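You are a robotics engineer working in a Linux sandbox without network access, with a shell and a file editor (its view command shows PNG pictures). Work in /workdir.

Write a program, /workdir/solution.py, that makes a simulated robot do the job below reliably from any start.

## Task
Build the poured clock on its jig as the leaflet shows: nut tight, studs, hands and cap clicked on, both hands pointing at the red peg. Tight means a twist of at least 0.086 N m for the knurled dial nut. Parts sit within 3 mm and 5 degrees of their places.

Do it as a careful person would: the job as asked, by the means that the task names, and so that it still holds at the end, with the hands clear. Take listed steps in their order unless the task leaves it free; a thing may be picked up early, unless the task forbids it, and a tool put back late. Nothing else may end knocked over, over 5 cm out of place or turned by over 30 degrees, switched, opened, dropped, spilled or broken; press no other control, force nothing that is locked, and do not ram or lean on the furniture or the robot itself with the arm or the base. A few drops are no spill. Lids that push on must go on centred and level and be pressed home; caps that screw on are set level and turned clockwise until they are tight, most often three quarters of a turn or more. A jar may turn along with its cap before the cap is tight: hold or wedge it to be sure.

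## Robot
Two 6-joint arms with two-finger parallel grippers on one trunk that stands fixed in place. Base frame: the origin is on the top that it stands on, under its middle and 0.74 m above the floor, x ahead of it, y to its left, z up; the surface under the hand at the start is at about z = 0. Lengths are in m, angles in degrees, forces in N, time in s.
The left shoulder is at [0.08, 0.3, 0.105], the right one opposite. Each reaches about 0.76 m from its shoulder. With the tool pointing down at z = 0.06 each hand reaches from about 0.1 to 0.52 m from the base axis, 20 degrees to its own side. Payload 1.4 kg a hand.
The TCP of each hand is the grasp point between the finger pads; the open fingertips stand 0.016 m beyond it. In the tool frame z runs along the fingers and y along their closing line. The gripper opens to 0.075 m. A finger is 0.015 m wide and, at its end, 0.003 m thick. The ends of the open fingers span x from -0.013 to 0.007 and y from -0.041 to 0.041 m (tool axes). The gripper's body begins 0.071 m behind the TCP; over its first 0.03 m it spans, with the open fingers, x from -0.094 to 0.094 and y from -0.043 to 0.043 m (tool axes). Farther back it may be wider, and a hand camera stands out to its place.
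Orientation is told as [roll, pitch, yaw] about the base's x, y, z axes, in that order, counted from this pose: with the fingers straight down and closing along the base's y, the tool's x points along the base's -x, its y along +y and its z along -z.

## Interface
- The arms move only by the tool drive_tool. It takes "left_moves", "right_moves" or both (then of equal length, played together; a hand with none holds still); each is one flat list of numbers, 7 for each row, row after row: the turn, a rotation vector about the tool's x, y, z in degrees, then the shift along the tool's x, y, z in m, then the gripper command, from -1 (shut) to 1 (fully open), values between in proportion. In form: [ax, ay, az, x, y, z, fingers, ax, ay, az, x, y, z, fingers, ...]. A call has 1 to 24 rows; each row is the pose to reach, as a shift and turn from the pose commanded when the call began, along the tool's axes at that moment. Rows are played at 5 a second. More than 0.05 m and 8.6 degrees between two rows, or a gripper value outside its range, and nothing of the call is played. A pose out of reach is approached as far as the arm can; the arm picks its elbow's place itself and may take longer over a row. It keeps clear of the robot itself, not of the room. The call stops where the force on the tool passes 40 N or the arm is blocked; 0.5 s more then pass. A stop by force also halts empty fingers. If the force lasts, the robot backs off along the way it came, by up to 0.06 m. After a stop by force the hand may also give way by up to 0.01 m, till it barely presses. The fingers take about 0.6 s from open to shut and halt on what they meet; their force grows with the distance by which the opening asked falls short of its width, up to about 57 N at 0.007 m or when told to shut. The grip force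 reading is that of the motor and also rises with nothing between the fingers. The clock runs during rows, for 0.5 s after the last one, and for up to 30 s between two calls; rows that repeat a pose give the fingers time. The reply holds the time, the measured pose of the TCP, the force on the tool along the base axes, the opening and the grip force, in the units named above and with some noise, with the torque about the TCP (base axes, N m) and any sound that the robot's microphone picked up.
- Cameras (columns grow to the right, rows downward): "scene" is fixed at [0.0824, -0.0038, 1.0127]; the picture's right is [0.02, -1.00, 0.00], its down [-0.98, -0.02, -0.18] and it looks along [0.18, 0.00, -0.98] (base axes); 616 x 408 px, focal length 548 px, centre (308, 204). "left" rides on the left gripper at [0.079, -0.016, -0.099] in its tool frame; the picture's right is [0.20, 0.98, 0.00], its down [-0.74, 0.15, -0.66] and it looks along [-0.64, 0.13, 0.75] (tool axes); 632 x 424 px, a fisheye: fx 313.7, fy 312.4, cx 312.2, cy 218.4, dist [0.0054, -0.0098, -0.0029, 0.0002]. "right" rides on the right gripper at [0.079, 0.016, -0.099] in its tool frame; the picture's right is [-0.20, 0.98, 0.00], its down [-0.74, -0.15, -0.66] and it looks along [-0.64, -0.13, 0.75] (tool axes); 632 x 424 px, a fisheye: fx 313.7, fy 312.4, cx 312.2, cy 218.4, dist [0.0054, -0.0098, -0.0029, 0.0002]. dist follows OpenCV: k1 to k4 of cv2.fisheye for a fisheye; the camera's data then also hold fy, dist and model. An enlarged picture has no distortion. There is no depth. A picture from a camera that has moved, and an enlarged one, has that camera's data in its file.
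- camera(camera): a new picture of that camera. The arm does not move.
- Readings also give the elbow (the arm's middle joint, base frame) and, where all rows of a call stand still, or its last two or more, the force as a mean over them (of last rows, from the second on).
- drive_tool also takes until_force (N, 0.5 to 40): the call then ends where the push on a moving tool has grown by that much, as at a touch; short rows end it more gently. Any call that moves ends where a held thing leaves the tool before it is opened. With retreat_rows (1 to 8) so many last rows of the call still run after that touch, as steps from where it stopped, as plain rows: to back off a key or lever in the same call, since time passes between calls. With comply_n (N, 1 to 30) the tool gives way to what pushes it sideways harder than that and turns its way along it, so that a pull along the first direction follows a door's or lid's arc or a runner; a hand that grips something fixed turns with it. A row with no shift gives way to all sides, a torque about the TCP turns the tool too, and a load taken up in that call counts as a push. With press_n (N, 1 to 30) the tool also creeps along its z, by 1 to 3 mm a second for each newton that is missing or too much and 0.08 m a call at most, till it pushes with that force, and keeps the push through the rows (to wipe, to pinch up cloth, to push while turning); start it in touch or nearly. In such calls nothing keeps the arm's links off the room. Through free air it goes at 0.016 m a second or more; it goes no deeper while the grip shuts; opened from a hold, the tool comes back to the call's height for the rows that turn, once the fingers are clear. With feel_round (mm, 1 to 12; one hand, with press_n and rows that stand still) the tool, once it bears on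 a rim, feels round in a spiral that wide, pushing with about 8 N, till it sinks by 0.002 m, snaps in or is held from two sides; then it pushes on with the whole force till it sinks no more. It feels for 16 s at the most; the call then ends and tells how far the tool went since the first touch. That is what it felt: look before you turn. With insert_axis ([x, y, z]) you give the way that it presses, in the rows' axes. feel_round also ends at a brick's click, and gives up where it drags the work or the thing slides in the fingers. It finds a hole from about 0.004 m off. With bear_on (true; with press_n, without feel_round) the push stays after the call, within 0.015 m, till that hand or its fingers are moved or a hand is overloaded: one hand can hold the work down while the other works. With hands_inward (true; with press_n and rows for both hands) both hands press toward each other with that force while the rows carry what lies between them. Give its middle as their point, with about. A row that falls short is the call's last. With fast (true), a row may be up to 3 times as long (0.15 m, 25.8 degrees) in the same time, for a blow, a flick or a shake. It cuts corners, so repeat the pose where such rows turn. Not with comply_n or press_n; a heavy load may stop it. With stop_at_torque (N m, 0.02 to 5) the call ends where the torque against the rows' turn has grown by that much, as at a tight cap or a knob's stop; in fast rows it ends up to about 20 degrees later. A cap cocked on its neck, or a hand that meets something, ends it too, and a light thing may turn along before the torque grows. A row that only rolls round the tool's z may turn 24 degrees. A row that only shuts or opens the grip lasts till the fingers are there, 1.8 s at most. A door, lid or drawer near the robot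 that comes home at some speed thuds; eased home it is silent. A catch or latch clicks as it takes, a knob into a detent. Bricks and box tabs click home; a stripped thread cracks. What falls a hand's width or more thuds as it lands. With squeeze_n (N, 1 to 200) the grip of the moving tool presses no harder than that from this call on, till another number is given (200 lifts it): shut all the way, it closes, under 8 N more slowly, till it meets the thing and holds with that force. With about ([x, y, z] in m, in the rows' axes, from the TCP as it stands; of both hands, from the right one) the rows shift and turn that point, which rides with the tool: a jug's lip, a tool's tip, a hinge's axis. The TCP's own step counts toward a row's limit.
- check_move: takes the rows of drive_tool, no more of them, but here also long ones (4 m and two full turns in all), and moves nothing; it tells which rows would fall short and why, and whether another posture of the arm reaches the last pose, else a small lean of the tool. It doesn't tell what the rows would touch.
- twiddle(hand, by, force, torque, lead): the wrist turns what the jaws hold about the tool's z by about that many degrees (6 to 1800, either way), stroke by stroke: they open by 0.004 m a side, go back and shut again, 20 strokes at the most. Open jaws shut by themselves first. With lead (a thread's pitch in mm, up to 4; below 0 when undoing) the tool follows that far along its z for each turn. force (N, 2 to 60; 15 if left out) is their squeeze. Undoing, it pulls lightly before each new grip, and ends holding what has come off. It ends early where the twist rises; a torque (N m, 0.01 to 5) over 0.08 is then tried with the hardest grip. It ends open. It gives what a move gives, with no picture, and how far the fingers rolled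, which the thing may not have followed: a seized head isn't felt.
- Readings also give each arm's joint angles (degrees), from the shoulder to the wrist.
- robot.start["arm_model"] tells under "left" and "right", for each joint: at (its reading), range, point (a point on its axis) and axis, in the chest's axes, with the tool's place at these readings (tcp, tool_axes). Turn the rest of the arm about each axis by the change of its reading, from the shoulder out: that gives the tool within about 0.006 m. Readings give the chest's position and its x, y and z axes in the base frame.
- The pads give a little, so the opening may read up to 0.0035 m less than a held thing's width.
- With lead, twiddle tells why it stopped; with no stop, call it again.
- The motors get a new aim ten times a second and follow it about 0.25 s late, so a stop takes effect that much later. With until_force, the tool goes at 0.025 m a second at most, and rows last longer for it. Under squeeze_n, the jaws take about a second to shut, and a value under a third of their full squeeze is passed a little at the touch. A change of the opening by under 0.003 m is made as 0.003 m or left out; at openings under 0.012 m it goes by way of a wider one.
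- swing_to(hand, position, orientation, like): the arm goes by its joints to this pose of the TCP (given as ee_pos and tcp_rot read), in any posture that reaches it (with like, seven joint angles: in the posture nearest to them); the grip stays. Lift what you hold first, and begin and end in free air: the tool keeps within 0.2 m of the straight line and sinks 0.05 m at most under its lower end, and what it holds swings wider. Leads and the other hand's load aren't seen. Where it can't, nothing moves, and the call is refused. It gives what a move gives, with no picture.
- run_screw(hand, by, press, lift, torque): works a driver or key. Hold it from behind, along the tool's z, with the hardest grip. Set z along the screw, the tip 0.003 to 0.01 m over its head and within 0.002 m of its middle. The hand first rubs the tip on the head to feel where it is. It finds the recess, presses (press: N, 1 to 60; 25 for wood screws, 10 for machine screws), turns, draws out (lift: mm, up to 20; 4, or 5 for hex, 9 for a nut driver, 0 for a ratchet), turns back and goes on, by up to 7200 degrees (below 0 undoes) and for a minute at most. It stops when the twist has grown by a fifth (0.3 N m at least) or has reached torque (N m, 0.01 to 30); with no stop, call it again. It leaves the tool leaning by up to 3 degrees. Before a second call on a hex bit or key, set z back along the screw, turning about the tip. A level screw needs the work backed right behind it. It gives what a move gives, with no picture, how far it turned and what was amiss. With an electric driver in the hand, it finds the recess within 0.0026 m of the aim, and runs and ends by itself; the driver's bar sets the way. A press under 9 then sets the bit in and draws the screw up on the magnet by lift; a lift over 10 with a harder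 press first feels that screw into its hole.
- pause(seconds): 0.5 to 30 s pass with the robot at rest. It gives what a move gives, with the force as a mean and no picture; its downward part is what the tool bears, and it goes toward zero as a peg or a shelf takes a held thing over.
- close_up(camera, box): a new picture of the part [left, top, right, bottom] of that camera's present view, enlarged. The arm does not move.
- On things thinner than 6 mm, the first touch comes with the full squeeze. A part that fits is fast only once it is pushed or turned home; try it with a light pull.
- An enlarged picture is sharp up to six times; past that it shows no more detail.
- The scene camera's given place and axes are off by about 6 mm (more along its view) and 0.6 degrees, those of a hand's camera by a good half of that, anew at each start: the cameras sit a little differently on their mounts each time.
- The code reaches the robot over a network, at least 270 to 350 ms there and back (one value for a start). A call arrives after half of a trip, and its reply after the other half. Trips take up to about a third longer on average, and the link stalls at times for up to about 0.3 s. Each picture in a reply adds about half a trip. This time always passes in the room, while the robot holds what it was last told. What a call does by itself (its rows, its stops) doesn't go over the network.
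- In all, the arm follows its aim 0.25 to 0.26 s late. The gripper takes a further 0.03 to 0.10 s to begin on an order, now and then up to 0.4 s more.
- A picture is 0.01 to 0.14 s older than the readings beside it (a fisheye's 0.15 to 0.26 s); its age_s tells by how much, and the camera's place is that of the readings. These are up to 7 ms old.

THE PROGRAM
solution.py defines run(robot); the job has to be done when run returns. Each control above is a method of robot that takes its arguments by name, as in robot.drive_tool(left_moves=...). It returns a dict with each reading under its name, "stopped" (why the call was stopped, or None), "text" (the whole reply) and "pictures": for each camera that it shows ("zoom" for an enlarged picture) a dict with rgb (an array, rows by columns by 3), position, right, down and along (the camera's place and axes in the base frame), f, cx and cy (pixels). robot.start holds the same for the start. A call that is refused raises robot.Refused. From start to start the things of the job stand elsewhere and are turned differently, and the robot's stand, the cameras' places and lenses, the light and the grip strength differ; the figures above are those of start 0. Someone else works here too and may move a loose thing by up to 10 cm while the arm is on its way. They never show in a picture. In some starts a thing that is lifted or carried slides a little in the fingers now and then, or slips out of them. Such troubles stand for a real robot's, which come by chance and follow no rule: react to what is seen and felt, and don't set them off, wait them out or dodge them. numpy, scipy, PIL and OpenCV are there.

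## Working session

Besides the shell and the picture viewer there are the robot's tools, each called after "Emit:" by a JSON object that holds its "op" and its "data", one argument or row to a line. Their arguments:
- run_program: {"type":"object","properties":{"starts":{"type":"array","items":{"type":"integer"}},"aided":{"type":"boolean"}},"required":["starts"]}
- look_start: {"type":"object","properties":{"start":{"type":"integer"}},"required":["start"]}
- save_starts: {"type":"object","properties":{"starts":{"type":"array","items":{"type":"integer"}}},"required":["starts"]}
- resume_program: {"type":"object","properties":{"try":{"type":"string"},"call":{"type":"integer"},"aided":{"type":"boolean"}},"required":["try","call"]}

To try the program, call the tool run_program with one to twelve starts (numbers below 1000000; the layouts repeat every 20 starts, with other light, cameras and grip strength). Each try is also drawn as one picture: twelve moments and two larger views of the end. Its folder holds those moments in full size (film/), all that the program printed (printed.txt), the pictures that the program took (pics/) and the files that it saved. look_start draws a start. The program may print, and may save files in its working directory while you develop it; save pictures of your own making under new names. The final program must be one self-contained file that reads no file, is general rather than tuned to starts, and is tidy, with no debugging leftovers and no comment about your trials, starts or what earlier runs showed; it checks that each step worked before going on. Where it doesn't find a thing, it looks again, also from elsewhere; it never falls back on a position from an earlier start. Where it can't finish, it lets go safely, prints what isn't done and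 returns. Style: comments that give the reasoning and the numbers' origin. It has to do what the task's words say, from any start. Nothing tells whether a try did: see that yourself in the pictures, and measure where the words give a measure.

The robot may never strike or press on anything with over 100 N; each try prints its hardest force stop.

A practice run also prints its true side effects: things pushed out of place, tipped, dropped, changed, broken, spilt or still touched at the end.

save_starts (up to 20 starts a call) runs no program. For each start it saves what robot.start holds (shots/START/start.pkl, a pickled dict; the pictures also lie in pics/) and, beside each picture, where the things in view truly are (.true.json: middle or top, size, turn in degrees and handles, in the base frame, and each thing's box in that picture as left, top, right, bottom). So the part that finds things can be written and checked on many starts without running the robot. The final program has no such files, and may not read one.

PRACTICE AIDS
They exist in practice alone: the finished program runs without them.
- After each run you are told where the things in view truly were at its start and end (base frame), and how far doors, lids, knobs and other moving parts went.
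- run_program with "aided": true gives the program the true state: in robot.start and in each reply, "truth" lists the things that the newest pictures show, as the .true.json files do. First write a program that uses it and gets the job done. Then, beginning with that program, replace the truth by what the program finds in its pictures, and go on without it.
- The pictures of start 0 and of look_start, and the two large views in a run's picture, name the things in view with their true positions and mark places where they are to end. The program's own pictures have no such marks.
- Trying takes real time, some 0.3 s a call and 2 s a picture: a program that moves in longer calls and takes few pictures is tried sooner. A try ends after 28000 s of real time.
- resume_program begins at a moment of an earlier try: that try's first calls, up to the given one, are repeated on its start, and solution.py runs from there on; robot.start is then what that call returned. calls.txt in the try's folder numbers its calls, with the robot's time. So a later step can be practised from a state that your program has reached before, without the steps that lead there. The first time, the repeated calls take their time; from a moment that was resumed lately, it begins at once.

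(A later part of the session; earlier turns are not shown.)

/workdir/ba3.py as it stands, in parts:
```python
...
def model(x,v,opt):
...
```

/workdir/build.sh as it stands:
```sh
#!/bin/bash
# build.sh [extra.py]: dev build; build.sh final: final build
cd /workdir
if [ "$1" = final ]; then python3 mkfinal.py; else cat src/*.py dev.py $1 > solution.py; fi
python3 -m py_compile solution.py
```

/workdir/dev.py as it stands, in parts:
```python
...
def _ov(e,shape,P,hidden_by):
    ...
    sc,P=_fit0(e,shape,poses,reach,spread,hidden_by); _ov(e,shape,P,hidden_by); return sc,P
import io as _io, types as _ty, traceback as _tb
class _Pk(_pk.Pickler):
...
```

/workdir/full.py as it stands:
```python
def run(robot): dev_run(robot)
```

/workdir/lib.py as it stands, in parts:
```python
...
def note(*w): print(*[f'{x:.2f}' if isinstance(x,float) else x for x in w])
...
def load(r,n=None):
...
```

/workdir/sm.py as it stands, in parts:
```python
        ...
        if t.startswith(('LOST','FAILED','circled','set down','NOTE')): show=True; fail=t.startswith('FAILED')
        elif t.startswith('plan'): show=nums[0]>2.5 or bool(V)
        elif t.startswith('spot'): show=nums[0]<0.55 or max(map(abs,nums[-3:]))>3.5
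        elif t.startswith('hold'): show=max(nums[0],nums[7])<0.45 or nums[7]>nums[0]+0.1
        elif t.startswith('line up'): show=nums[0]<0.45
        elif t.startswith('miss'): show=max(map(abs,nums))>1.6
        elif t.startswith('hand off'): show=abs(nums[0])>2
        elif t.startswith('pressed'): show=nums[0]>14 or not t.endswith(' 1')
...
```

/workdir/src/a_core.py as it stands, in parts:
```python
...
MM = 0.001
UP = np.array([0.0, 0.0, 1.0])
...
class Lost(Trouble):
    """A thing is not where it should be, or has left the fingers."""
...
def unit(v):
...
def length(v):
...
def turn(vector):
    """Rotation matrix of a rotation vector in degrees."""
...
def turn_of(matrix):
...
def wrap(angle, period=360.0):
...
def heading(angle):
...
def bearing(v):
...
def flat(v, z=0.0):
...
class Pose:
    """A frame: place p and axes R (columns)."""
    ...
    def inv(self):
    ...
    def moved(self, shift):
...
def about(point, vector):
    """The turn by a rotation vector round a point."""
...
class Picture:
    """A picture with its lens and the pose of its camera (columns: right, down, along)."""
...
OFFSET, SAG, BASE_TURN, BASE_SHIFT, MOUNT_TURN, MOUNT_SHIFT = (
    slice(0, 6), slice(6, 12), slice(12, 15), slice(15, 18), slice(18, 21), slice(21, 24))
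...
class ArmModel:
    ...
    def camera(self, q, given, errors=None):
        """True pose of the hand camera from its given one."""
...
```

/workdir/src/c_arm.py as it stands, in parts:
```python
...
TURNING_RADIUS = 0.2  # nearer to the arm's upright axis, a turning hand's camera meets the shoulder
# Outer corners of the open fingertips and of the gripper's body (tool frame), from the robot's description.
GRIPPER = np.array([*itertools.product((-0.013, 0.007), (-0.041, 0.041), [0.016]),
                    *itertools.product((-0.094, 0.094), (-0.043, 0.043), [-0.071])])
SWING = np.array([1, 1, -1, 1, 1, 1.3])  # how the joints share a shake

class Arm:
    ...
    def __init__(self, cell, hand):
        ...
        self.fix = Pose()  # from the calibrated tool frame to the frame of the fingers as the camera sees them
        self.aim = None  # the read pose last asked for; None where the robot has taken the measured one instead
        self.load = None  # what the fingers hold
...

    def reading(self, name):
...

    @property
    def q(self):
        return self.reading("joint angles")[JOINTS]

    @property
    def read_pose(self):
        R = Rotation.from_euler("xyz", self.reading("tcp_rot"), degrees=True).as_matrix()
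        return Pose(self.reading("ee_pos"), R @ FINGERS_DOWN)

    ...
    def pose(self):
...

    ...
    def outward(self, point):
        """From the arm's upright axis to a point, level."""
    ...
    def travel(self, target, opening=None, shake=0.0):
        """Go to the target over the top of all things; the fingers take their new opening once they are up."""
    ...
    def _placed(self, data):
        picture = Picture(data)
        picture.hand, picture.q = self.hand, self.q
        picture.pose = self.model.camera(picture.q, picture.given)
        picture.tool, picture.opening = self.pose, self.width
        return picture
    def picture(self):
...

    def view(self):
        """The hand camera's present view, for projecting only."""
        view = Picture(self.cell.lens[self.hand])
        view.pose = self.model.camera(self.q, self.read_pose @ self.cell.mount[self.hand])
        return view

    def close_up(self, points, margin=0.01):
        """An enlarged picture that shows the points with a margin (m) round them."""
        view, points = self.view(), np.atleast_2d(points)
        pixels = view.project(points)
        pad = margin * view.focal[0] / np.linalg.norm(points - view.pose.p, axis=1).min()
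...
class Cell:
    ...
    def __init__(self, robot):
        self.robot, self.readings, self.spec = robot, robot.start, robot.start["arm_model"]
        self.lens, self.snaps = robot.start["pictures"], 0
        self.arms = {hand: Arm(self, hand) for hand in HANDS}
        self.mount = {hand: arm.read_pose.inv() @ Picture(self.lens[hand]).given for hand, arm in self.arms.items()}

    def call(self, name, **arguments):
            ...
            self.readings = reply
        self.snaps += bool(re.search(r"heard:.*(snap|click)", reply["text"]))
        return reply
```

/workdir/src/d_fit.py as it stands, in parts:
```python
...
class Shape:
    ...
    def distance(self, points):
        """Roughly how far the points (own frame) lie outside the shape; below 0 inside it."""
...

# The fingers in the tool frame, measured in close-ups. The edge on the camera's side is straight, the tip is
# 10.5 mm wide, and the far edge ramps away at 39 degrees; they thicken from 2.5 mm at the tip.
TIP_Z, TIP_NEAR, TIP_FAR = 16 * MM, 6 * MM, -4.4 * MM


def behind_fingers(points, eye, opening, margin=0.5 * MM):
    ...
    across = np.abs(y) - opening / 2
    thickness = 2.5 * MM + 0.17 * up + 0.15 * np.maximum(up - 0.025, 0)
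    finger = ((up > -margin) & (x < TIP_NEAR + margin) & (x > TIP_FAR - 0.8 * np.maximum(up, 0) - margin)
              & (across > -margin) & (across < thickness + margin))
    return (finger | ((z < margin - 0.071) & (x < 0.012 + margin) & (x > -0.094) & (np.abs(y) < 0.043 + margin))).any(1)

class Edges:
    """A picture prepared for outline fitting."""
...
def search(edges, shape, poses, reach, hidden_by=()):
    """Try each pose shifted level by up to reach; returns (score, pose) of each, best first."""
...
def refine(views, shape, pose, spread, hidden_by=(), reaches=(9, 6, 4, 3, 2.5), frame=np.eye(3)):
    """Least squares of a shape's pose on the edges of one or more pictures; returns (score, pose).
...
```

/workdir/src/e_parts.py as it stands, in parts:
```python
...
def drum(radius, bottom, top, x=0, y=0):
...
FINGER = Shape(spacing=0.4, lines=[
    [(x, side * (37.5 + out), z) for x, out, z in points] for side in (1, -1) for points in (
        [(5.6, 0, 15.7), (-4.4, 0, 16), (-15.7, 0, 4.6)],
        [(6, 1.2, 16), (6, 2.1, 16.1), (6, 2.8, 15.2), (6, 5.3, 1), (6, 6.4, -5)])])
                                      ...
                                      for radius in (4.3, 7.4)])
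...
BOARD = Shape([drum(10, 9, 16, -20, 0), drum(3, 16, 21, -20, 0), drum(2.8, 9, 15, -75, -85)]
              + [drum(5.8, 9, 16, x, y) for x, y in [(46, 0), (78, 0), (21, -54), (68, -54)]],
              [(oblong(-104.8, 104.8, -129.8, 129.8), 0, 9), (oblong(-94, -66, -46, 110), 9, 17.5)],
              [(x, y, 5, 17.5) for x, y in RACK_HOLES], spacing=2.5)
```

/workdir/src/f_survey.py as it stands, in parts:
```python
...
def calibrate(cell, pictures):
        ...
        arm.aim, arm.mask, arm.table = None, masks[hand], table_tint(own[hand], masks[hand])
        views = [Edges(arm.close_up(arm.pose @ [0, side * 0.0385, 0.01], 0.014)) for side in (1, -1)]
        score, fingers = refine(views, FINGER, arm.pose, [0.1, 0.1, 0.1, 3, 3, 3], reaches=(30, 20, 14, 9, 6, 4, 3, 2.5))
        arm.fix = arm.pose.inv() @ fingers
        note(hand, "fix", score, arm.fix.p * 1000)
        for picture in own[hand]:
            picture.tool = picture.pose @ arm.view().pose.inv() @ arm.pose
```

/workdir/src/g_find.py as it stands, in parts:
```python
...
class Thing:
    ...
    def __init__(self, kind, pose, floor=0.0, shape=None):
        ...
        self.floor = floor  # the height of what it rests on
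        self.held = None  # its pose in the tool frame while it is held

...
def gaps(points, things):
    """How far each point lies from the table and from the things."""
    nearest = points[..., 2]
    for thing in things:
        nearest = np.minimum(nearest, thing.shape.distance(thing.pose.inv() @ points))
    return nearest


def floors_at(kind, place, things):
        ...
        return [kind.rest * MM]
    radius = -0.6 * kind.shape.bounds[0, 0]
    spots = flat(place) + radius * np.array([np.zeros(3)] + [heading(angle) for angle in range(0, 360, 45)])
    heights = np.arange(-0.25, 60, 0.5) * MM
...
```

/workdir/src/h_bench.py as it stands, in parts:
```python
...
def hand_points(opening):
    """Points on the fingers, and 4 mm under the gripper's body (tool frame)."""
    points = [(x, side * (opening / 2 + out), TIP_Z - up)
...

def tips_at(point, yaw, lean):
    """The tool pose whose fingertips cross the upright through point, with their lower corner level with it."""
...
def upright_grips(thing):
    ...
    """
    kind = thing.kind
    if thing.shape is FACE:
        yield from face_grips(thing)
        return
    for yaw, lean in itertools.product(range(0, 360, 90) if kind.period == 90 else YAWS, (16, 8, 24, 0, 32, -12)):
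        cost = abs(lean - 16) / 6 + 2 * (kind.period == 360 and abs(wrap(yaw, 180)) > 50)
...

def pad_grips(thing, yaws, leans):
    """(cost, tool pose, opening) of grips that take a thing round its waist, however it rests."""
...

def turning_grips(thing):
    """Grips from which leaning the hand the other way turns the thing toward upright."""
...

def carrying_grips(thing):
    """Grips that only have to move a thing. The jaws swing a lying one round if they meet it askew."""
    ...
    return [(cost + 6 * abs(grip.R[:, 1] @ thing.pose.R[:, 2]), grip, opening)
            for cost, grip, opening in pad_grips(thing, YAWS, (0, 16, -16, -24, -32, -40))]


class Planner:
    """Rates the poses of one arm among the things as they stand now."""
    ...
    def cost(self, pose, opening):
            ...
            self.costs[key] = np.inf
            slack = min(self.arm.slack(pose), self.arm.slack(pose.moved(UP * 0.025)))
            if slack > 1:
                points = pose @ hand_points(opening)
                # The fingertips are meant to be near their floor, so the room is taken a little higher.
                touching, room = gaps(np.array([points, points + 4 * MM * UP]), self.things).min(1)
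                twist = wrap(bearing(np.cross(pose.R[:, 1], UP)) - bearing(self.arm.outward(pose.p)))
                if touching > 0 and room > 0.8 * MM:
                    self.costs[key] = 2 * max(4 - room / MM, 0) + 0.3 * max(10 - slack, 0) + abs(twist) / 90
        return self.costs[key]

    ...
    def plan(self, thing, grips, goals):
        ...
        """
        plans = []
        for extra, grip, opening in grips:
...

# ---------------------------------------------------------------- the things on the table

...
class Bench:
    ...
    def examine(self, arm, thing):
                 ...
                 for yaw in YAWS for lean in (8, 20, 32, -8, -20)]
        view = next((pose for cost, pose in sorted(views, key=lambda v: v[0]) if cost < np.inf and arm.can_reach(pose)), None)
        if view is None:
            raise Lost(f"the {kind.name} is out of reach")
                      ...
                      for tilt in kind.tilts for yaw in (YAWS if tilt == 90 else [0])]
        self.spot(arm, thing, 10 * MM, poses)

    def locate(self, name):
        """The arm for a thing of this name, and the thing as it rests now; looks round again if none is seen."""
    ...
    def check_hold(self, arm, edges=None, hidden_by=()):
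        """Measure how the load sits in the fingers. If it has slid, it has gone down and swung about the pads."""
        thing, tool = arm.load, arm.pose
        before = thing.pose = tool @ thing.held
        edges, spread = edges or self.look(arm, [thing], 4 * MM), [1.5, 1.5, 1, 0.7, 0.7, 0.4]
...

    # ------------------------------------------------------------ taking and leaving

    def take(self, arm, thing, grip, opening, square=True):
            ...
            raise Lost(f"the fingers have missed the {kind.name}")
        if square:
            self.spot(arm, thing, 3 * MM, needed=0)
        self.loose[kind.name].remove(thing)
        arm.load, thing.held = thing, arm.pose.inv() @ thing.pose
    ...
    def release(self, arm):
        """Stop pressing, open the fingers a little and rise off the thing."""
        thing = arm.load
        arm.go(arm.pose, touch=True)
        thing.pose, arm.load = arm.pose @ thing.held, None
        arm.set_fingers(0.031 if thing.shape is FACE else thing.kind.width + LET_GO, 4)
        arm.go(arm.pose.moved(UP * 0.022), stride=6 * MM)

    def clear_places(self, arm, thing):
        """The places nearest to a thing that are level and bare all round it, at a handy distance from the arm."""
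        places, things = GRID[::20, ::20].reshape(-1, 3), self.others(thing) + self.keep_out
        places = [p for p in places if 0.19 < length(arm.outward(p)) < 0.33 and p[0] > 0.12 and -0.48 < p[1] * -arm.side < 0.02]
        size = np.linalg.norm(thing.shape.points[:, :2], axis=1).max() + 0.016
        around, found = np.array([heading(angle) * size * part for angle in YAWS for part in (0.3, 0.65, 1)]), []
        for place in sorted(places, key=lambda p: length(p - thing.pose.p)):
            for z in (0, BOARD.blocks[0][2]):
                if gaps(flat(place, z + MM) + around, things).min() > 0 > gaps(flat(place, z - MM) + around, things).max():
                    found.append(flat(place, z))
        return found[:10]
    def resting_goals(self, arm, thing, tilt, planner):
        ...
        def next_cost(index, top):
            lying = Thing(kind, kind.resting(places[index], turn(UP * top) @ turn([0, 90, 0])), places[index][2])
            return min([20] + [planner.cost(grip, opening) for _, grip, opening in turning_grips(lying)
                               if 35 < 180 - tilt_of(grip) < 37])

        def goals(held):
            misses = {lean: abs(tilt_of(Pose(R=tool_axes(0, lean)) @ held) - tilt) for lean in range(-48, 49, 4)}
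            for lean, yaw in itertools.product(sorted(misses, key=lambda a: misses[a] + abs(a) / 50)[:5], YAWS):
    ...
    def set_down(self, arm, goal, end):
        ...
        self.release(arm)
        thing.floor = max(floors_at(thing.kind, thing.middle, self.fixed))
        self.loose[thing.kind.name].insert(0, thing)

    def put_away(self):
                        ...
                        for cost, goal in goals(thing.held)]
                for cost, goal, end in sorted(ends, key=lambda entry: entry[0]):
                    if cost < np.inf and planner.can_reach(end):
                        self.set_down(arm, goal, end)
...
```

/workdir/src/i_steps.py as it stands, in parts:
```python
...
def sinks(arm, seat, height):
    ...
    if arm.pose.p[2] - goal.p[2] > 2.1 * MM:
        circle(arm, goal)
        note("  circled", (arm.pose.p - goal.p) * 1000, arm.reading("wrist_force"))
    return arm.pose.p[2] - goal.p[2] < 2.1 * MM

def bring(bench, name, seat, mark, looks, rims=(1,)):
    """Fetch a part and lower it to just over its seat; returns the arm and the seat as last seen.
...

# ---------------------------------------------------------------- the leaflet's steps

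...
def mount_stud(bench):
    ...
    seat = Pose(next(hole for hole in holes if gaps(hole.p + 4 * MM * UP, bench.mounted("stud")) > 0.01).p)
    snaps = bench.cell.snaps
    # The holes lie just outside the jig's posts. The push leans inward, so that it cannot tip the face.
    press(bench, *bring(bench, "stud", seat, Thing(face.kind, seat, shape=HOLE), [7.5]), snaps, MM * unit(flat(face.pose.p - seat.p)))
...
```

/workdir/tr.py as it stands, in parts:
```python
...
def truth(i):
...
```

```bash
cd /workdir && cp -r src /tmp/src_027 && python3 - <<'E'
import re
def sub(f,a,b,n=1):
    s=open(f).read(); assert s.count(a)>=1,(f,a); open(f,'w').write(s.replace(a,b) if n==0 else s.replace(a,b,n))
f='src/c_arm.py'
sub(f,'''# Outer corners of the open fingertips and of the gripper's body (tool frame), from the robot's description.
GRIPPER = np.array([*itertools.product((-0.013, 0.007), (-0.041, 0.041), [0.016]),
                    *itertools.product((-0.094, 0.094), (-0.043, 0.043), [-0.071])])
''','''# Outer corners of the open fingers and of the camera (tool frame), as one hand's camera shows the other hand.
GRIPPER = np.array([(x, side * y, z) for side in (1, -1) for x, y, z in [
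    (7, 41, 16), (-13, 41, 16), (-96, 62, -54), (92, 30, -96), (104, 30, -111)]]) * MM
''')
sub(f,'''        self.aim = None  # the read''','''        self.bias = np.zeros(3)  # what the TCP's reading lacks
        self.mount = self.read_pose.inv() @ Picture(start["pictures"][hand]).given  # its camera in the read tool frame
        self.aim = None  # the read''')
sub(f,'Pose(self.reading("ee_pos"), R @','Pose(self.reading("ee_pos") + self.bias, R @')
sub(f,'''    @property
    def width(self):''','''    @property
    def eye(self):
        """The camera's true pose in the frame of the fingers."""
        return self.fix.inv() @ self.mount @ Pose(self.model.errors[MOUNT_SHIFT], turn(self.model.errors[MOUNT_TURN]))

    @property
    def width(self):''')
sub(f,'''        picture.hand, picture.q = self.hand, self.q
''','''        picture.hand, picture.q, picture.read = self.hand, self.q, self.read_pose
''')
sub(f,'picture.tool, picture.opening = self.pose, self.width','picture.tool, picture.opening = picture.pose @ self.eye.inv(), self.width')
sub(f,'''    def view(self):
        """The hand camera's present view, for projecting only."""
        view = Picture(self.cell.lens[self.hand])
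        view.pose = self.model.camera(self.q, self.read_pose @ self.cell.mount[self.hand])
        return view

''','')
sub(f,'''        view, points = self.view(), np.atleast_2d(points)
''','''        view, points = Picture(self.cell.robot.start["pictures"][self.hand]), np.atleast_2d(points)
        view.pose = self.pose @ self.eye
''')
sub(f,'''        self.lens, self.snaps = robot.start["pictures"], 0
''','''        self.snapped = False  # whether a part was heard to snap home
''')
sub(f,'''        self.mount = {hand: arm.read_pose.inv() @ Picture(self.lens[hand]).given for hand, arm in self.arms.items()}
''','')
sub(f,'self.snaps += bool(','self.snapped |= bool(')
sub(f,'''view, points = Picture(self.cell.robot.start["pictures"][self.hand]), np.atleast_2d(points)''','''view, points = Picture(self.lens), np.atleast_2d(points)''')
sub(f,'''        self.mount = self.read_pose.inv() @ Picture(start["pictures"][hand]).given''','''        self.lens = start["pictures"][hand]
        self.mount = self.read_pose.inv() @ Picture(self.lens).given''')

f='src/f_survey.py'
sub(f,'''        views = [Edges(''','''        # The TCP's reading is off by a constant millimetre or so, which the camera's given place does not share.
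        system = np.vstack([np.c_[picture.read.R, np.eye(3)] for picture in own[hand]])
        offsets = np.concatenate([picture.given.p - picture.read.p for picture in own[hand]])
        arm.mount.p, arm.bias = np.split(np.linalg.lstsq(system, offsets, rcond=None)[0], 2)
        views = [Edges(''')
sub(f,'''refine(views, FINGER, arm.pose, [''','''refine(views, FINGER, tool, [''')
sub(f,'''        score, fingers =''','''        tool = views[0].picture.tool
        score, fingers =''')
sub(f,'arm.fix = arm.pose.inv() @ fingers','arm.fix = tool.inv() @ fingers')
sub(f,'arm.fix.p * 1000)','arm.fix.p * 1000, arm.bias * 1000)')
sub(f,'picture.pose @ arm.view().pose.inv() @ arm.pose','picture.pose @ arm.eye.inv()')

f='src/d_fit.py'
sub(f,'''# The fingers in the tool frame, measured in close-ups. The edge on the camera's side is straight, the tip is
# 10.5 mm wide, and the far edge ramps away at 39 degrees; they thicken from 2.5 mm at the tip.
TIP_Z, TIP_NEAR, TIP_FAR = 16 * MM, 6 * MM, -4.4 * MM
''','''# The fingers in the tool frame, measured in close-ups. The edge on the camera's side is straight.
TIP_Z, TIP_NEAR, TIP_FAR = 16 * MM, 6 * MM, -4.4 * MM
# By the height over the tip: the far edge, which ramps away at 45 degrees and then flares, and the thickness.
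FINGER_PROFILE = np.array([(0, -4.4, 2.6), (16, -20, 5.6), (36, -40, 12), (54, -58, 20), (64, -78, 25), (70, -96, 25)]) * MM


def finger_section(up):
    return (np.interp(up, FINGER_PROFILE[:, 0], FINGER_PROFILE[:, column]) for column in (1, 2))
''')
sub(f,'''    thickness = 2.5 * MM + 0.17 * up + 0.15 * np.maximum(up - 0.025, 0)
    finger = ((up > -margin) & (x < TIP_NEAR + margin) & (x > TIP_FAR - 0.8 * np.maximum(up, 0) - margin)
              & (across > -margin) & (across < thickness + margin))
''','''    far, thickness = finger_section(up)
    finger = (up > -margin) & (x < TIP_NEAR + margin) & (x > far - margin) & (across > -margin) & (across < thickness + margin)
''')

f='src/e_parts.py'
sub(f,'''              + [drum(5.8, 9, 16, x, y) for x, y in [(46, 0), (78, 0), (21, -54), (68, -54)]],''','''              + [drum(5.8, 9, 16, x, y) for x, y in [(46, 0), (78, 0), (21, -54), (68, -54)]]
              + [drum(1.5, 16, 21, x, y) for x, y in [(46, 0), (21, -54)]],''')

f='src/g_find.py'
sub(f,'''    """How far each point lies from the table and from the things."""
    nearest = points[..., 2]
    for thing in things:
        nearest = np.minimum(nearest, thing.shape.distance(thing.pose.inv() @ points))
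    return nearest
''','''    """How far each point lies from the table and from the things, up to 12 mm."""
    nearest = np.array(np.minimum(points[..., 2], 0.012))
    for thing in things:
        local, (low, high) = thing.pose.inv() @ points, thing.shape.bounds
        near = np.all((local > low - 0.012) & (local < high + 0.012), -1)
        if near.any():
            nearest[near] = np.minimum(nearest[near], thing.shape.distance(local[near]))
    return nearest
''')
sub(f,'''    radius = -0.6 * kind.shape.bounds[0, 0]
    spots = flat(place) + radius * np.array([np.zeros(3)] + [heading(angle) for angle in range(0, 360, 45)])''',
'''    radius = -kind.shape.bounds[0, 0] * (1.3 if kind.shape is MOVEMENT else 0.6)
    spots = flat(place) + radius * np.array([np.zeros(3)] + [heading(angle) for angle in range(0, 360, 30)])''')

f='src/h_bench.py'
s=open(f).read()
a=s.index('    """Points on the fingers, and 4 mm under'); b=s.index('def tips_at')
s=s[:a]+'''    """Points on the fingers' edges and ends, close enough not to miss a pin, and on the camera (tool frame)."""
    points = []
    for up in np.r_[0, 2, 4:54:3, 54:70.1:1.5] * MM:
        far, thickness = finger_section(up)
        rim = (far, TIP_NEAR) if up > 0.02 else np.linspace(far, TIP_NEAR, 4 + int(up / 0.005))
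        points += [(x, side * (opening / 2 + out), TIP_Z - up) for x in rim for side in (1, -1)
                   for out in np.linspace(0, thickness, 2 + int(thickness / 0.007))]
    return np.array(points + [(x, y, z) for x, _, z in GRIPPER[3:5] for y in np.linspace(-0.03, 0.03, 13)])


'''+s[b:]
a=s.index('def turning_grips'); b=s.index('def carrying_grips')
s=s[:a]+'''def turning_grips(thing, back=(-32, -28, -24, -20), forth=(36, 40, 44, 48)):
    """Grips from which leaning the hand the other way turns the thing toward upright.

    The fingers' far corners touch the table at a lean of -37 degrees, and the camera at 52.
    """
    if tilt_of(thing.pose) > 135:
        return list(pad_grips(thing, YAWS, (*back, *forth)))
    top = bearing(thing.pose.R[:, 2])
    return [*pad_grips(thing, [top], back), *pad_grips(thing, [top + 180], forth)]


'''+s[b:]
s=s.replace('(0, 16, -16, -24, -32, -40))','(0, 16, -16, -24, -32))')
a=s.index('        plans = []'); b=s.index('# ---------------------------------------------------------------- the things on the table')
s=s[:a]+'''        starts = [(extra + self.cost(grip, opening), grip, opening) for extra, grip, opening in grips]
        best, least = None, np.inf
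        for cost, grip, opening in cheapest(starts):
            held = grip.inv() @ thing.pose
            for more, goal in cheapest(goals(held) if cost < least else []):
                if cost + more >= least:
                    break
                end = goal @ held.inv()
                total = cost + more + self.cost(end, thing.kind.width + LET_GO)
                if total < least - 0.1 and self.can_reach(grip) and self.can_reach(end):
                    best, least = (grip, opening, goal, end), total
        note("plan", thing.kind.name, float(least), *((best[0], best[1] * 1000, best[3]) if best else ()))
        return best


'''+s[b:]
s=s.replace('''class Planner:''','''def cheapest(options):
    """The options whose first entry, their cost, is finite, in order of that cost."""
    return sorted((option for option in options if option[0] < np.inf), key=lambda option: option[0])


class Planner:''')
s=s.replace('''            slack = min(self.arm.slack(pose), self.arm.slack(pose.moved(UP * 0.025)))
            if slack > 1:
                points = pose @ hand_points(opening)
                # The fingertips are meant to be near their floor, so the room is taken a little higher.
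                touching, room = gaps(np.array([points, points + 4 * MM * UP]), self.things).min(1)
                twist = wrap(bearing(np.cross(pose.R[:, 1], UP)) - bearing(self.arm.outward(pose.p)))
                if touching > 0 and room > 0.8 * MM:
                    self.costs[key] = 2 * max(4 - room / MM, 0) + 0.3 * max(10 - slack, 0) + abs(twist) / 90
''','''            # The fingertips are meant to be near their floor, so their room is taken 4 mm higher. The rest of
            # the hand is not, and it is given twice the room.
            points = hand_points(opening)
            tips = points[:, 2] > TIP_Z - 0.012
            touching, higher = gaps(np.array([pose @ points, pose @ points + 4 * MM * UP]), self.things)
            room = min(higher[tips].min(), touching[~tips].min() / 2 + MM)
            if touching.min() > 0 and room > 0.8 * MM and touching[points[:, 2] < -0.02].min() > 3 * MM:
                slack = min(self.arm.slack(pose), self.arm.slack(pose.moved(UP * 0.025)))
                twist = wrap(bearing(np.cross(pose.R[:, 1], UP)) - bearing(self.arm.outward(pose.p)))
                if slack > 1:
                    self.costs[key] = 2 * max(4 - room / MM, 0) + 0.3 * max(10 - slack, 0) + abs(twist) / 90
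''')
s=s.replace('''        view = next((pose for cost, pose in sorted(views, key=lambda v: v[0]) if cost < np.inf and arm.can_reach(pose)), None)
''','''        view = next((pose for _, pose in cheapest(views) if arm.can_reach(pose)), None)
''')
a=s.index('        thing, tool = arm.load, arm.pose\n'); b=s.index('    # ------------------------------------------------------------ taking and leaving')
s=s[:a]+'''        thing = arm.load
        thing.pose = arm.pose @ thing.held
        edges = edges or self.look(arm, [thing], 4 * MM)
        tool = edges.picture.tool
        before, across = centred(thing, tool, tool @ thing.held), unit(flat(tool.R[:, 1]))
        slid = [(about(tool @ PAD, swing * across) @ before).moved(-UP * drop * MM)
                for swing in range(-30, 31, 5) for drop in np.arange(-2, 7, 0.5)]
        (score, pose), (other_score, other) = (
            refine([edges], thing.shape, start, [1.5, 1.5, 1, 0.4, 0.3, 0.3], hidden_by,
                   frame=np.column_stack([np.cross(across, UP), across, UP]))
            for start in (before, search(edges, thing.shape, slid, 0, hidden_by)[0][1]))
        note("hold", thing.kind.name, score, (pose.p - before.p) * 1000, turn_of(pose.R @ before.R.T), "or", other_score, (other.p - before.p) * 1000, turn_of(other.R @ before.R.T))
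        thing.held = tool.inv() @ (other if other_score > max(score + 0.1, SEEN) else pose)
        thing.pose = tool @ thing.held

'''+s[b:]
s=s.replace('''        if square:
            self.spot(arm, thing, 3 * MM, needed=0)
''','''        thing.pose = centred(thing, arm.pose, thing.pose)
        if square:
            self.spot(arm, thing, 2 * MM, needed=0)
''')
s=s.replace('''def pad_grips(''','''def centred(thing, tool, pose):
    """A gripped thing's pose, shifted into the middle between the pads; only the face is not held round its axis."""
    across = tool.R[:, 1]
    return pose.moved(across * (across @ (tool.p - pose @ WAIST)) * (thing.shape is not FACE))


def pad_grips(''')
s=s.replace('''            return min([20] + [planner.cost(grip, opening) for _, grip, opening in turning_grips(lying)
                               if 35 < 180 - tilt_of(grip) < 37])''','''            return min([20] + [planner.cost(grip, opening) for _, grip, opening in turning_grips(lying, [-28], [44])])''')
s=s.replace('for lean in range(-48, 49, 4)}','for lean in range(-32, 49, 4)}')
s=s.replace('''                for cost, goal, end in sorted(ends, key=lambda entry: entry[0]):
                    if cost < np.inf and planner.can_reach(end):''','''                for _, goal, end in cheapest(ends):
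                    if planner.can_reach(end):''')
s=s.replace('''        thing.floor = max(floors_at(thing.kind, thing.middle, self.fixed))
''','''        thing.floor = min(floors_at(thing.kind, thing.middle, self.fixed), key=lambda z: abs(z - goal.p[2]))
''')
open(f,'w').write(s)

f='src/i_steps.py'
s=open(f).read()
s=s.replace('''        circle(arm, goal)
        note("  circled"''','''        # Bearing on the rim with 2 mm of command, about 4 N, the part can slide.
        circle(arm, Pose(flat(goal.p, arm.pose.p[2] - 2 * MM), goal.R))
        arm.go(goal, stride=1.5 * MM, touch=True, shake=0.3)
        note("  circled"''')
a=s.index('def bring('); b=s.index("# ---------------------------------------------------------------- the leaflet's steps")
s=s[:a]+'''def lay(arm, goal):
    """Set the load down; past its last rim nothing can hold it up."""
    arm.go(goal.moved(-UP * 0.5 * MM), stride=1.5 * MM, touch=True, shake=0.3)
    note("laid", (arm.pose.p - goal.p) * 1000, arm.reading("wrist_force"))
    return True


def press(arm, goal):
    """Press the load home; tells whether it snapped.

    That takes about 15 N, and the soft arm gives 2 N for each mm of command. From 25 N on, a push on a stud would
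    tip the face over the jig's posts.
    """
    for depth in np.arange(1, 17, 1.25) * MM:
        if arm.cell.snapped or arm.reading("wrist_force")[2] > 21 or arm.pose.p[2] < goal.p[2] - 3 * MM:
            break
        arm.go(goal.moved(-UP * depth), touch=True)
    note("pressed", depth * 1000, arm.reading("wrist_force"), (arm.pose.p - goal.p) * 1000, int(arm.cell.snapped))
    return arm.cell.snapped


def mount(bench, name, seat, mark, looks, rims, finish):
    """Fetch a part, put it on its seat and see that it sits there.

    looks: the heights (mm) at which it is lined up; rims: the further heights that it has to sink to.
    """
    arm, seat = bench.fetch(name, [seat @ Pose(R=turn(UP * yaw)) for yaw in range(0, 360, KINDS[name].period or 15)])
    thing, bench.cell.snapped = arm.load, False
    arm.travel((seat @ thing.held.inv()).moved(UP * (looks[0] + 2) * MM), shake=0.4)
    for _ in range(4):
        for height in (*looks, *rims):
            if height != looks[0] and not sinks(arm, seat, height * MM):
                break
            if height in looks:
                seat = line_up(bench, arm, seat, mark, height * MM)
        else:
            if finish(arm, seat @ thing.held.inv()):
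                bench.release(arm)
                thing.pose, thing.floor = seat, seat.p[2]
                # What has snapped home is fast, even if the light leaves its outline faint.
                bench.spot(arm, thing, 2.5 * MM, needed=0 if bench.cell.snapped else SEEN)
                bench.fixed.append(thing)
                return thing
        arm.go((seat @ thing.held.inv()).moved(UP * looks[0] * MM), stride=3 * MM, shake=0.4)
    raise Lost(f"the {name} does not go onto its seat")


'''+s[b:]
s=re.sub(r'lay\(bench, \*bring\((.*)\)\)\n',r'mount(\1, lay)\n',s)
a=s.index('    snaps = bench.cell.snaps\n    # The holes'); b=s.index('STEPS = ')
s=s[:a]+'''    mount(bench, "stud", seat, Thing(face.kind, seat, shape=HOLE), [7.5], [1], press)


def mount_hand(bench, name, height, looks):
    seat = on_shaft(bench, height)
    hand = mount(bench, name, seat, shaft_mark(bench), looks, [1], press)
    note("hand off by", wrap(bearing(hand.pose.R[:, 0]) - bearing(seat.R[:, 0])))


def mount_cap(bench):
    mount(bench, "cap", on_shaft(bench, CAP_SEAT), shaft_mark(bench), [7.5], [1], press)


'''+s[b:]
open(f,'w').write(s)
E
cat t17.py; cat lib.py | head -40; cat t12.py t13.py | head -40
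```

```text
# offline planning test on the true layouts
from lib import *
from tr import truth
import time
exec(open('dev.py').read()[open('dev.py').read().index('def _ps'):])
NM={'jig':'clock jig','board':'clock parts board','face':'poured clock face','movement':'clock movement','washer':'rubber washer','minute hand':'long minute hand','hour hand':'short hour hand','nut':'knurled dial nut','stud':'hour stud','cap':'centre cap'}
Arm.can_reach=lambda s,p:True
def note(*w): pass
def bench_of(n,jig_yaw=None):
    b=Bench.__new__(Bench); b.cell=Cell(FakeRobot(n)); b.fixed=[]; b.loose={}
    for name,k in KINDS.items():
        for t in truth(n):
            if t['name']!=NM[name]: continue
            R=turn(UP*(t['yaw']+90)) if k.period else np.eye(3); tilt=t.get('tilt') or 0
            if name=='jig' and jig_yaw is not None: R=turn(UP*jig_yaw)
            if tilt>45: R=turn(UP*t['yaw'])@turn([0,round(tilt/90)*90,0])
            mid=k.shape.bounds.mean(0)*[name.endswith('hand'),0,1]; P=Pose(t['centre']-R@mid,R)
            if k.rest is not None: P.p[2]=k.rest*MM
            th=Thing(k,P,max(round((P@k.shape.points)[:,2].min()/.009),0)*.009)
            if name in('jig','board'): b.fixed.append(th)
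            else: b.loose.setdefault(name,[]).append(th)
    edge=(b.the('board').pose@BOARD.points)[:,0].max()/MM+25
    b.keep_out=[Thing(None,Pose(),shape=Shape(blocks=[(oblong(edge,900,-900,900),0,75)],spacing=500))]
    return b
def go(b,name,seat):
    th=b.loose[name][0]; arm=b.cell.arms['left' if name=='face' else 'right']; pl=b.planner(arm,th); s=''
    seats=[seat@Pose(R=turn(UP*y)) for y in range(0,360,th.kind.period or 15)]
    while True:
        tilt=round(tilt_of(th.pose)/90)*90
        if tilt==0:
            plan=pl.plan(th,upright_grips(th),lambda h:[(0,x) for x in seats])
            if plan: break
        else: plan=pl.plan(th,turning_grips(th),b.resting_goals(arm,th,tilt-90,pl))
        if not plan: s+='C'; plan=pl.plan(th,carrying_grips(th),b.resting_goals(arm,th,tilt,pl))
        if not plan or len(s)>150: s+='FAIL'; break
        s+=f'{plan[0]}>{plan[3]}T{tilt_of(plan[2]):.0f} '; G=plan[2]; t=round(tilt_of(G)/90)*90; fl=max(floors_at(th.kind,G@th.kind.middle,b.fixed))
        th.pose=(Pose(flat(G.p,fl)) if name=='stud' else th.kind.resting(flat(G.p,fl),np.eye(3))) if t==0 else th.kind.resting(flat(G.p,fl),turn(UP*bearing(G.R[:,2]))@turn([0,t,0])); th.floor=fl
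    if plan:
        c=pl.cost(plan[0],plan[1]),pl.cost(plan[3],th.kind.width+LET_GO); lean=str(plan[0]).split('l')[1][:-1]
        if max(c)>2.5 or lean not in('16','35') or plan[1]-th.kind.width<.008 and name!='face': s+=f'l{lean} c{c[0]:.0f},{c[1]:.0f} o{(plan[1]-th.kind.width)*1000:.0f}'
    b.loose[name].remove(th); th.pose=seat; b.fixed.append(th)
    return f' {name[:4]}[{s}]' if s else ''
if __name__=='__main__':
  for n in map(int,sys.argv[1:]):
    t=time.time(); b=bench_of(n); s=f'{n}:'
    s+=go(b,'movement',b.the('jig').pose.moved(UP*.018))
    for nm,h in(('washer',16),('face',20),('nut',25)): s+=go(b,nm,on_shaft(b,h))
    a,l,y=nut_strokes(b,on_shaft(b,27).p); s+=f' N{a.hand[0]}{l}/{len(y)}'
    b.loose['stud'].sort(key=lambda t:tilt_of(t.pose))
    for x,y in STUD_HOLES: s+=go(b,'stud',Pose(b.the('face').pose@np.array([x,y,5])*1 if 0 else b.the('face').pose@(np.array([x,y,5])*MM)))
    for nm,h in(('hour hand',34),('minute hand',41.7),('cap',49.5)): s+=go(b,nm,on_shaft(b,h))
    print(s,f'{time.time()-t:.0f}s',flush=True)
import glob,pickle,sys,os
exec(''.join(open(f).read() for f in sorted(glob.glob('/workdir/src/*.py'))))
np.set_printoptions(precision=2,suppress=True,linewidth=200)
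def note(*w): print(*[f'{x:.2f}' if isinstance(x,float) else x for x in w])
from mont import mont
def rundir(r=None):
    return sorted(glob.glob('/workdir/runs/*' if r is None else f'/workdir/runs/{r}' if '_' in str(r) else f'/workdir/runs/{int(r):03d}_*'))[-1]
def load(r,n=None):
    if n is None: return [load(r,int(os.path.basename(f)[:4])) for f in sorted(glob.glob(rundir(r)+'/pk/*.pkl'))]
    d=pickle.load(open(f'{rundir(r)}/pk/{n:04d}.pkl','rb')); p=Picture(d['data']); p.pose=Pose(*d['pose']); p.tool=Pose(*d['tool'])
    p.hand=d['hand']; p.q=d['q']; p.width=p.opening=d['width']; p.n=n; p.truth=d['truth']; return p
def bgr(p,gamma=1,label=True):
    im=(255*(p.rgb[:,:,::-1]/255.)**gamma).astype(np.uint8).copy()
    if label and hasattr(p,'n'): cv2.putText(im,str(p.n),(5,22),0,0.8,(0,255,255),2)
    return im
def dots(im,uv,col=(0,255,0),r=1):
    for u in np.reshape(uv,(-1,2)):
        if np.all(np.abs(u)<5000): cv2.circle(im,tuple(int(round(x*16)) for x in u),int(r*16),col,-1,cv2.LINE_AA,4)
    return im
def overlay(p,items,gamma=1,im=None):
    im=bgr(p,gamma) if im is None else im; e=Edges(p)
    for it in items: dots(im,e.outline(*it)[1])
    return im
class FakeRobot:
    def __init__(s,n=6): s.start=pickle.load(open(f'/workdir/shots/{n}/start.pkl','rb'))
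def survey_of(n):
    d=pickle.load(open(f'/workdir/sv/{n}.pkl','rb')); out=[]
    for k,(p_,R_) in d['poses'].items():
        e=pickle.load(open(f"{d['dir']}/pk/{k:04d}.pkl",'rb')); p=Picture(e['data']); p.pose=Pose(p_,R_); p.hand=e['hand']; p.q=e['q']; p.n=k; p.opening=e['width']
        p.tool=Pose(*e['tool']); p.tool=p.pose@Pose(*e['pose']).inv()@p.tool; out.append(p)
    return out
from lib import *
from tr import truth
import time
NM={'jig':'clock jig','movement':'clock movement','washer':'rubber washer','face':'poured clock face','nut':'knurled dial nut','stud':'hour stud','hour hand':'short hour hand','minute hand':'long minute hand','cap':'centre cap','board':'clock parts board'}
import types
def overview(n):
    P=survey_of(n); arms={}
    for h in HANDS:
        own=[p for p in P if p.hand==h]; m=hand_mask(own); arms[h]=types.SimpleNamespace(mask=m,table=table_tint(own,m))
    return Overview(P,arms)
from t12 import *
for n in map(int,sys.argv[1:]):
    t=time.time(); o=overview(n); T=truth(n); s=f'{n}:'; things=[]
    for k in KINDS.values():
        c=o.find(k,k.count,things); tr=[t for t in T if t['name']==NM[k.name]]
        mid=k.shape.bounds.mean(0)*[k.period==360 and k.rest is None,0,1]
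        s+=f' {k.name[:4]}['
        for sc,th in c[:k.count+1]:
            P=th.pose
            t_=min(tr,key=lambda x:length(P@mid-x['centre'])); d=P@mid-t_['centre']
            tilt=np.degrees(np.arccos(P.R[2,2]))
            s+=f"{sc*100:.0f}"+((f"*{length(d[:2])*1000:.0f}"+(f"z{d[2]*1000:.0f}" if abs(d[2])>.002 else '')+(f"T{tilt:.0f}/{t_.get('tilt',0):.0f}" if abs(tilt-(t_.get('tilt') or 0))>2 and k.name=='movement'  else '')+(f"y{wrap(bearing(P.R[:,0])-90-t_['yaw'],k.period):.0f}" if k.period and abs(wrap(bearing(P.R[:,0])-90-t_['yaw'],k.period))>1.5 else '')) if length(d[:2])<.008 else '')+' '
        s=s[:-1]+']'; things+=[x for _,x in c[:k.count]]
    print(s,f'{time.time()-t:.0f}s',flush=True)
```

```bash
cd /workdir && python3 - <<'E'
f='src/h_bench.py'
s=open(f).read()
a=s.index('        slid = [(about(tool @ PAD'); b=s.index('        thing.pose = tool @ thing.held\n\n    # ---')
s=s[:a]+'''        frame, spread = np.column_stack([np.cross(across, UP), across, UP]), [1.5, 1.5, 1, 0.4, 0.3, 0.3]
        score, pose = refine([edges], thing.shape, before, spread, hidden_by, frame=frame)
        note("hold", thing.kind.name, score, frame.T @ (pose.p - before.p) * 1000, frame.T @ turn_of(pose.R @ before.R.T))
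        if score < 0.55:
            slid = [(about(tool @ PAD, swing * across) @ before).moved(-UP * drop * MM)
                    for swing in range(-30, 31, 6) for drop in np.arange(-2, 7, 0.5)]
            for _, start in search(edges, thing.shape, slid, 0, hidden_by)[:3]:
                other_score, other = refine([edges], thing.shape, start, spread, hidden_by, frame=frame)
                if other_score > max(score + 0.1, SEEN):
                    score, pose = other_score, other
                    note("NOTE slid", thing.kind.name, score, frame.T @ (pose.p - before.p) * 1000, frame.T @ turn_of(pose.R @ before.R.T))
        thing.held = tool.inv() @ pose
'''+s[b:]
open(f,'w').write(s)
s=open('dev.py').read()
s=s.replace('''import io as _io''','''_ch0=Bench.check_hold
def _ch(self,arm,edges=None,hidden_by=()):
    arm.load.pose=arm.pose@arm.load.held; edges=edges or self.look(arm,[arm.load],4*MM); _ch0(self,arm,edges,hidden_by); _ov(edges,arm.load.shape,arm.load.pose,hidden_by)
Bench.check_hold=_ch
import io as _io''')
open('dev.py','w').write(s)
s=open('sm.py').read()
s=s.replace("show=max(nums[0],nums[7])<0.45 or nums[7]>nums[0]+0.1","show=nums[0]<0.45 or max(map(abs,nums[1:4]))>0.9")
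s=s.replace("        elif t.startswith('hand off')","        elif t.startswith('laid'): show=nums[2]>2.5\n        elif t.startswith('hand off')").replace("show=nums[0]>2.5 or bool(V)","show=not nums or nums[0]>2.5 or bool(V)")
open('sm.py','w').write(s)
s=open('t17.py').read().replace('def note(*w): pass','import lib; lib.note=lambda *w:None')
open('t17.py','w').write(s)
open('t13.py','w').write('''from t12 import *
import lib; lib.note=lambda *w:None
for n in map(int,sys.argv[1:]):
    t=time.time(); o=overview(n); T=truth(n); s=f'{n}:'
    b=Bench.__new__(Bench); b.fixed=[]; b.cell=types.SimpleNamespace(arms=None); lib.Overview=lambda *a:o; b.sort_out(None); lib.Overview=type(o)
    for k in KINDS.values():
        c=b.mounted(k.name) or b.loose[k.name]; tr=[t for t in T if t['name']==NM[k.name]]
        mid=k.shape.bounds.mean(0)*[k.period==360 and k.rest is None,0,1]; w=''
        for th in c[:k.count]:
            P=th.pose; t_=min(tr,key=lambda x:length(P@mid-x['centre'])); d=P@mid-t_['centre']; tilt=tilt_of(P)
            if length(d)>.0035 or k.name=='movement' and max(tilt,t_.get('tilt') or 0)>2: w+=f"{d*1000} T{tilt:.0f}/{t_.get('tilt',0):.0f} "
        if w or len(c)!=k.count: s+=f' {k.name[:4]}{len(c)}[{w}]'
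    print(s,f'{time.time()-t:.0f}s',flush=True)
''')
E
(python3 t17.py 0 1 2 3 4 7 9 10 > o1.txt 2>&1; python3 t13.py 0 1 2 3 >> o1.txt 2>&1) & (python3 t17.py 11 13 14 16 17 18 19 > o2.txt 2>&1; python3 t13.py 4 5 7 9 10 11 >> o2.txt 2>&1); wait; cat o1.txt o2.txt | cut -c1-420
```

```text
0: Nr0/31 stud[(270,-316,25 y60 l48)>(253,-286,35 y-45 l-32)T10 ] 16s
1: Nr0/31 stud[(152,-263,17 y90 l-32)>(160,-139,17 y90 l48)T100 (160,-123,18 y90 l-32)>(240,-212,34 y30 l48)T10 ] 27s
2: Nr0/31 stud[C(247,-321,27 y-75 l-32)>(221,-438,18 y-90 l-32)T90 (226,-431,18 y-9 l-32)>(240,-204,34 y30 l48)T10 ] 31s
3: Nr0/31 cap[(324,-416,17 y6 l-28)>(302,-425,16 y-30 l48)T14 ] 18s
4: Nl0/31 stud[(118,-60,16 y82 l48)>(192,-53,35 y135 l-32)T10 ] stud[(213,-216,27 y-2 l-28)>(191,-148,34 y45 l48)T14 ] 17s
7: Nr0/31 stud[(150,-313,18 y89 l-28)>(240,-212,34 y30 l48)T14 ] stud[(155,-252,16 y45 l48)>(128,-93,19 y105 l-32)T100 (132,-108,16 y105 l48)>(252,-329,35 y45 l-32)T10 ] 33s
9: Nr0/31 stud[(141,-258,18 y-113 l-32)>(240,-162,34 y30 l48)T10 ] 17s
10: Nr0/31 stud[(174,-183,18 y97 l-32)>(246,-169,34 y30 l48)T10 ] 16s
0: minu3[] hour2[] nut3[] stud5[] cap3[] 18s
1: move2[] minu4[] hour2[] nut4[] cap4[] 16s
2: minu3[] hour2[] nut3[] cap4[] 17s
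3: move1[[-0.11 -0.35 -0.56] T10/10 ] minu3[] hour2[] nut3[] cap3[] 20s
11: Nl0/31 stud[(289,-176,25 y0 l48)>(190,-152,19 y90 l-32)T100 (190,-167,18 y-90 l-32)>(243,-228,34 y15 l48)T10 ] 29s
13: Nl0/31 stud[(269,-161,25 y15 l48)>(216,-93,19 y120 l-32)T100 (224,-106,17 y120 l44)>(253,-290,35 y-45 l-32)T14 ] 26s
14: Nr0/31 16s
16: Nl0/31 stud[(185,-263,25 y-1 l48)>(208,-238,35 y-45 l-32)T10 ] stud[(239,-113,25 y15 l48)>(250,-152,28 y90 l-32)T100 (250,-168,25 y90 l48)>(208,-238,35 y-45 l-32)T10 ] 31s
17: Nr0/31 15s
18: face[C(272,339,50 y14 l35)>(304,307,20 y0 l36)T1 l35 c4,0 o5] Nl0/31 17s
19: Nl0/31 16s
4: move2[] minu3[] hour3[] nut4[] 18s
5: minu4[] hour3[] nut3[] cap3[] 16s
7: minu4[] hour2[] nut3[] cap3[] 18s
9: minu3[] hour2[] nut3[] cap2[] 19s
10: move2[] minu3[] hour3[] nut3[] stud5[] cap3[] 18s
11: minu4[] hour2[] nut3[] stud5[] cap3[] 16s
```

```bash
cd /workdir && python3 - <<'E'
f='src/h_bench.py'
s=open(f).read()
s=s.replace('''        kind = thing.kind
        holes = [hole for hole in rack_holes''','''        kind = thing.kind
        if kind.shape is FACE:  # it goes back where it lay, turned a good way toward the peg
            missing = bearing(self.the("jig").pose.R[:, 0]) - bearing(thing.lay.R[:, 0])
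            return lambda held: [(abs(wrap(missing - angle)) / 20, about(thing.lay.p, UP * angle) @ thing.lay) for angle in YAWS]
        holes = [hole for hole in rack_holes''')
s=s.replace('''        self.spot(arm, thing, 10 * MM, poses)
''','''        self.spot(arm, thing, 10 * MM, poses)
        thing.lay = thing.pose
''')
open(f,'w').write(s)
f='src/g_find.py'
s=open(f).read()
s=s.replace('''        self.held = None  # its pose''','''        self.lay = pose  # where it lay when it was last examined
        self.held = None  # its pose''')
open(f,'w').write(s)
E
python3 t17.py 18 && ./build.sh full.py
```

```text
18: face[C(220,251,50 y-76 l35)>(373,258,50 y89 l35)T0 ] Nl0/31 14s
```

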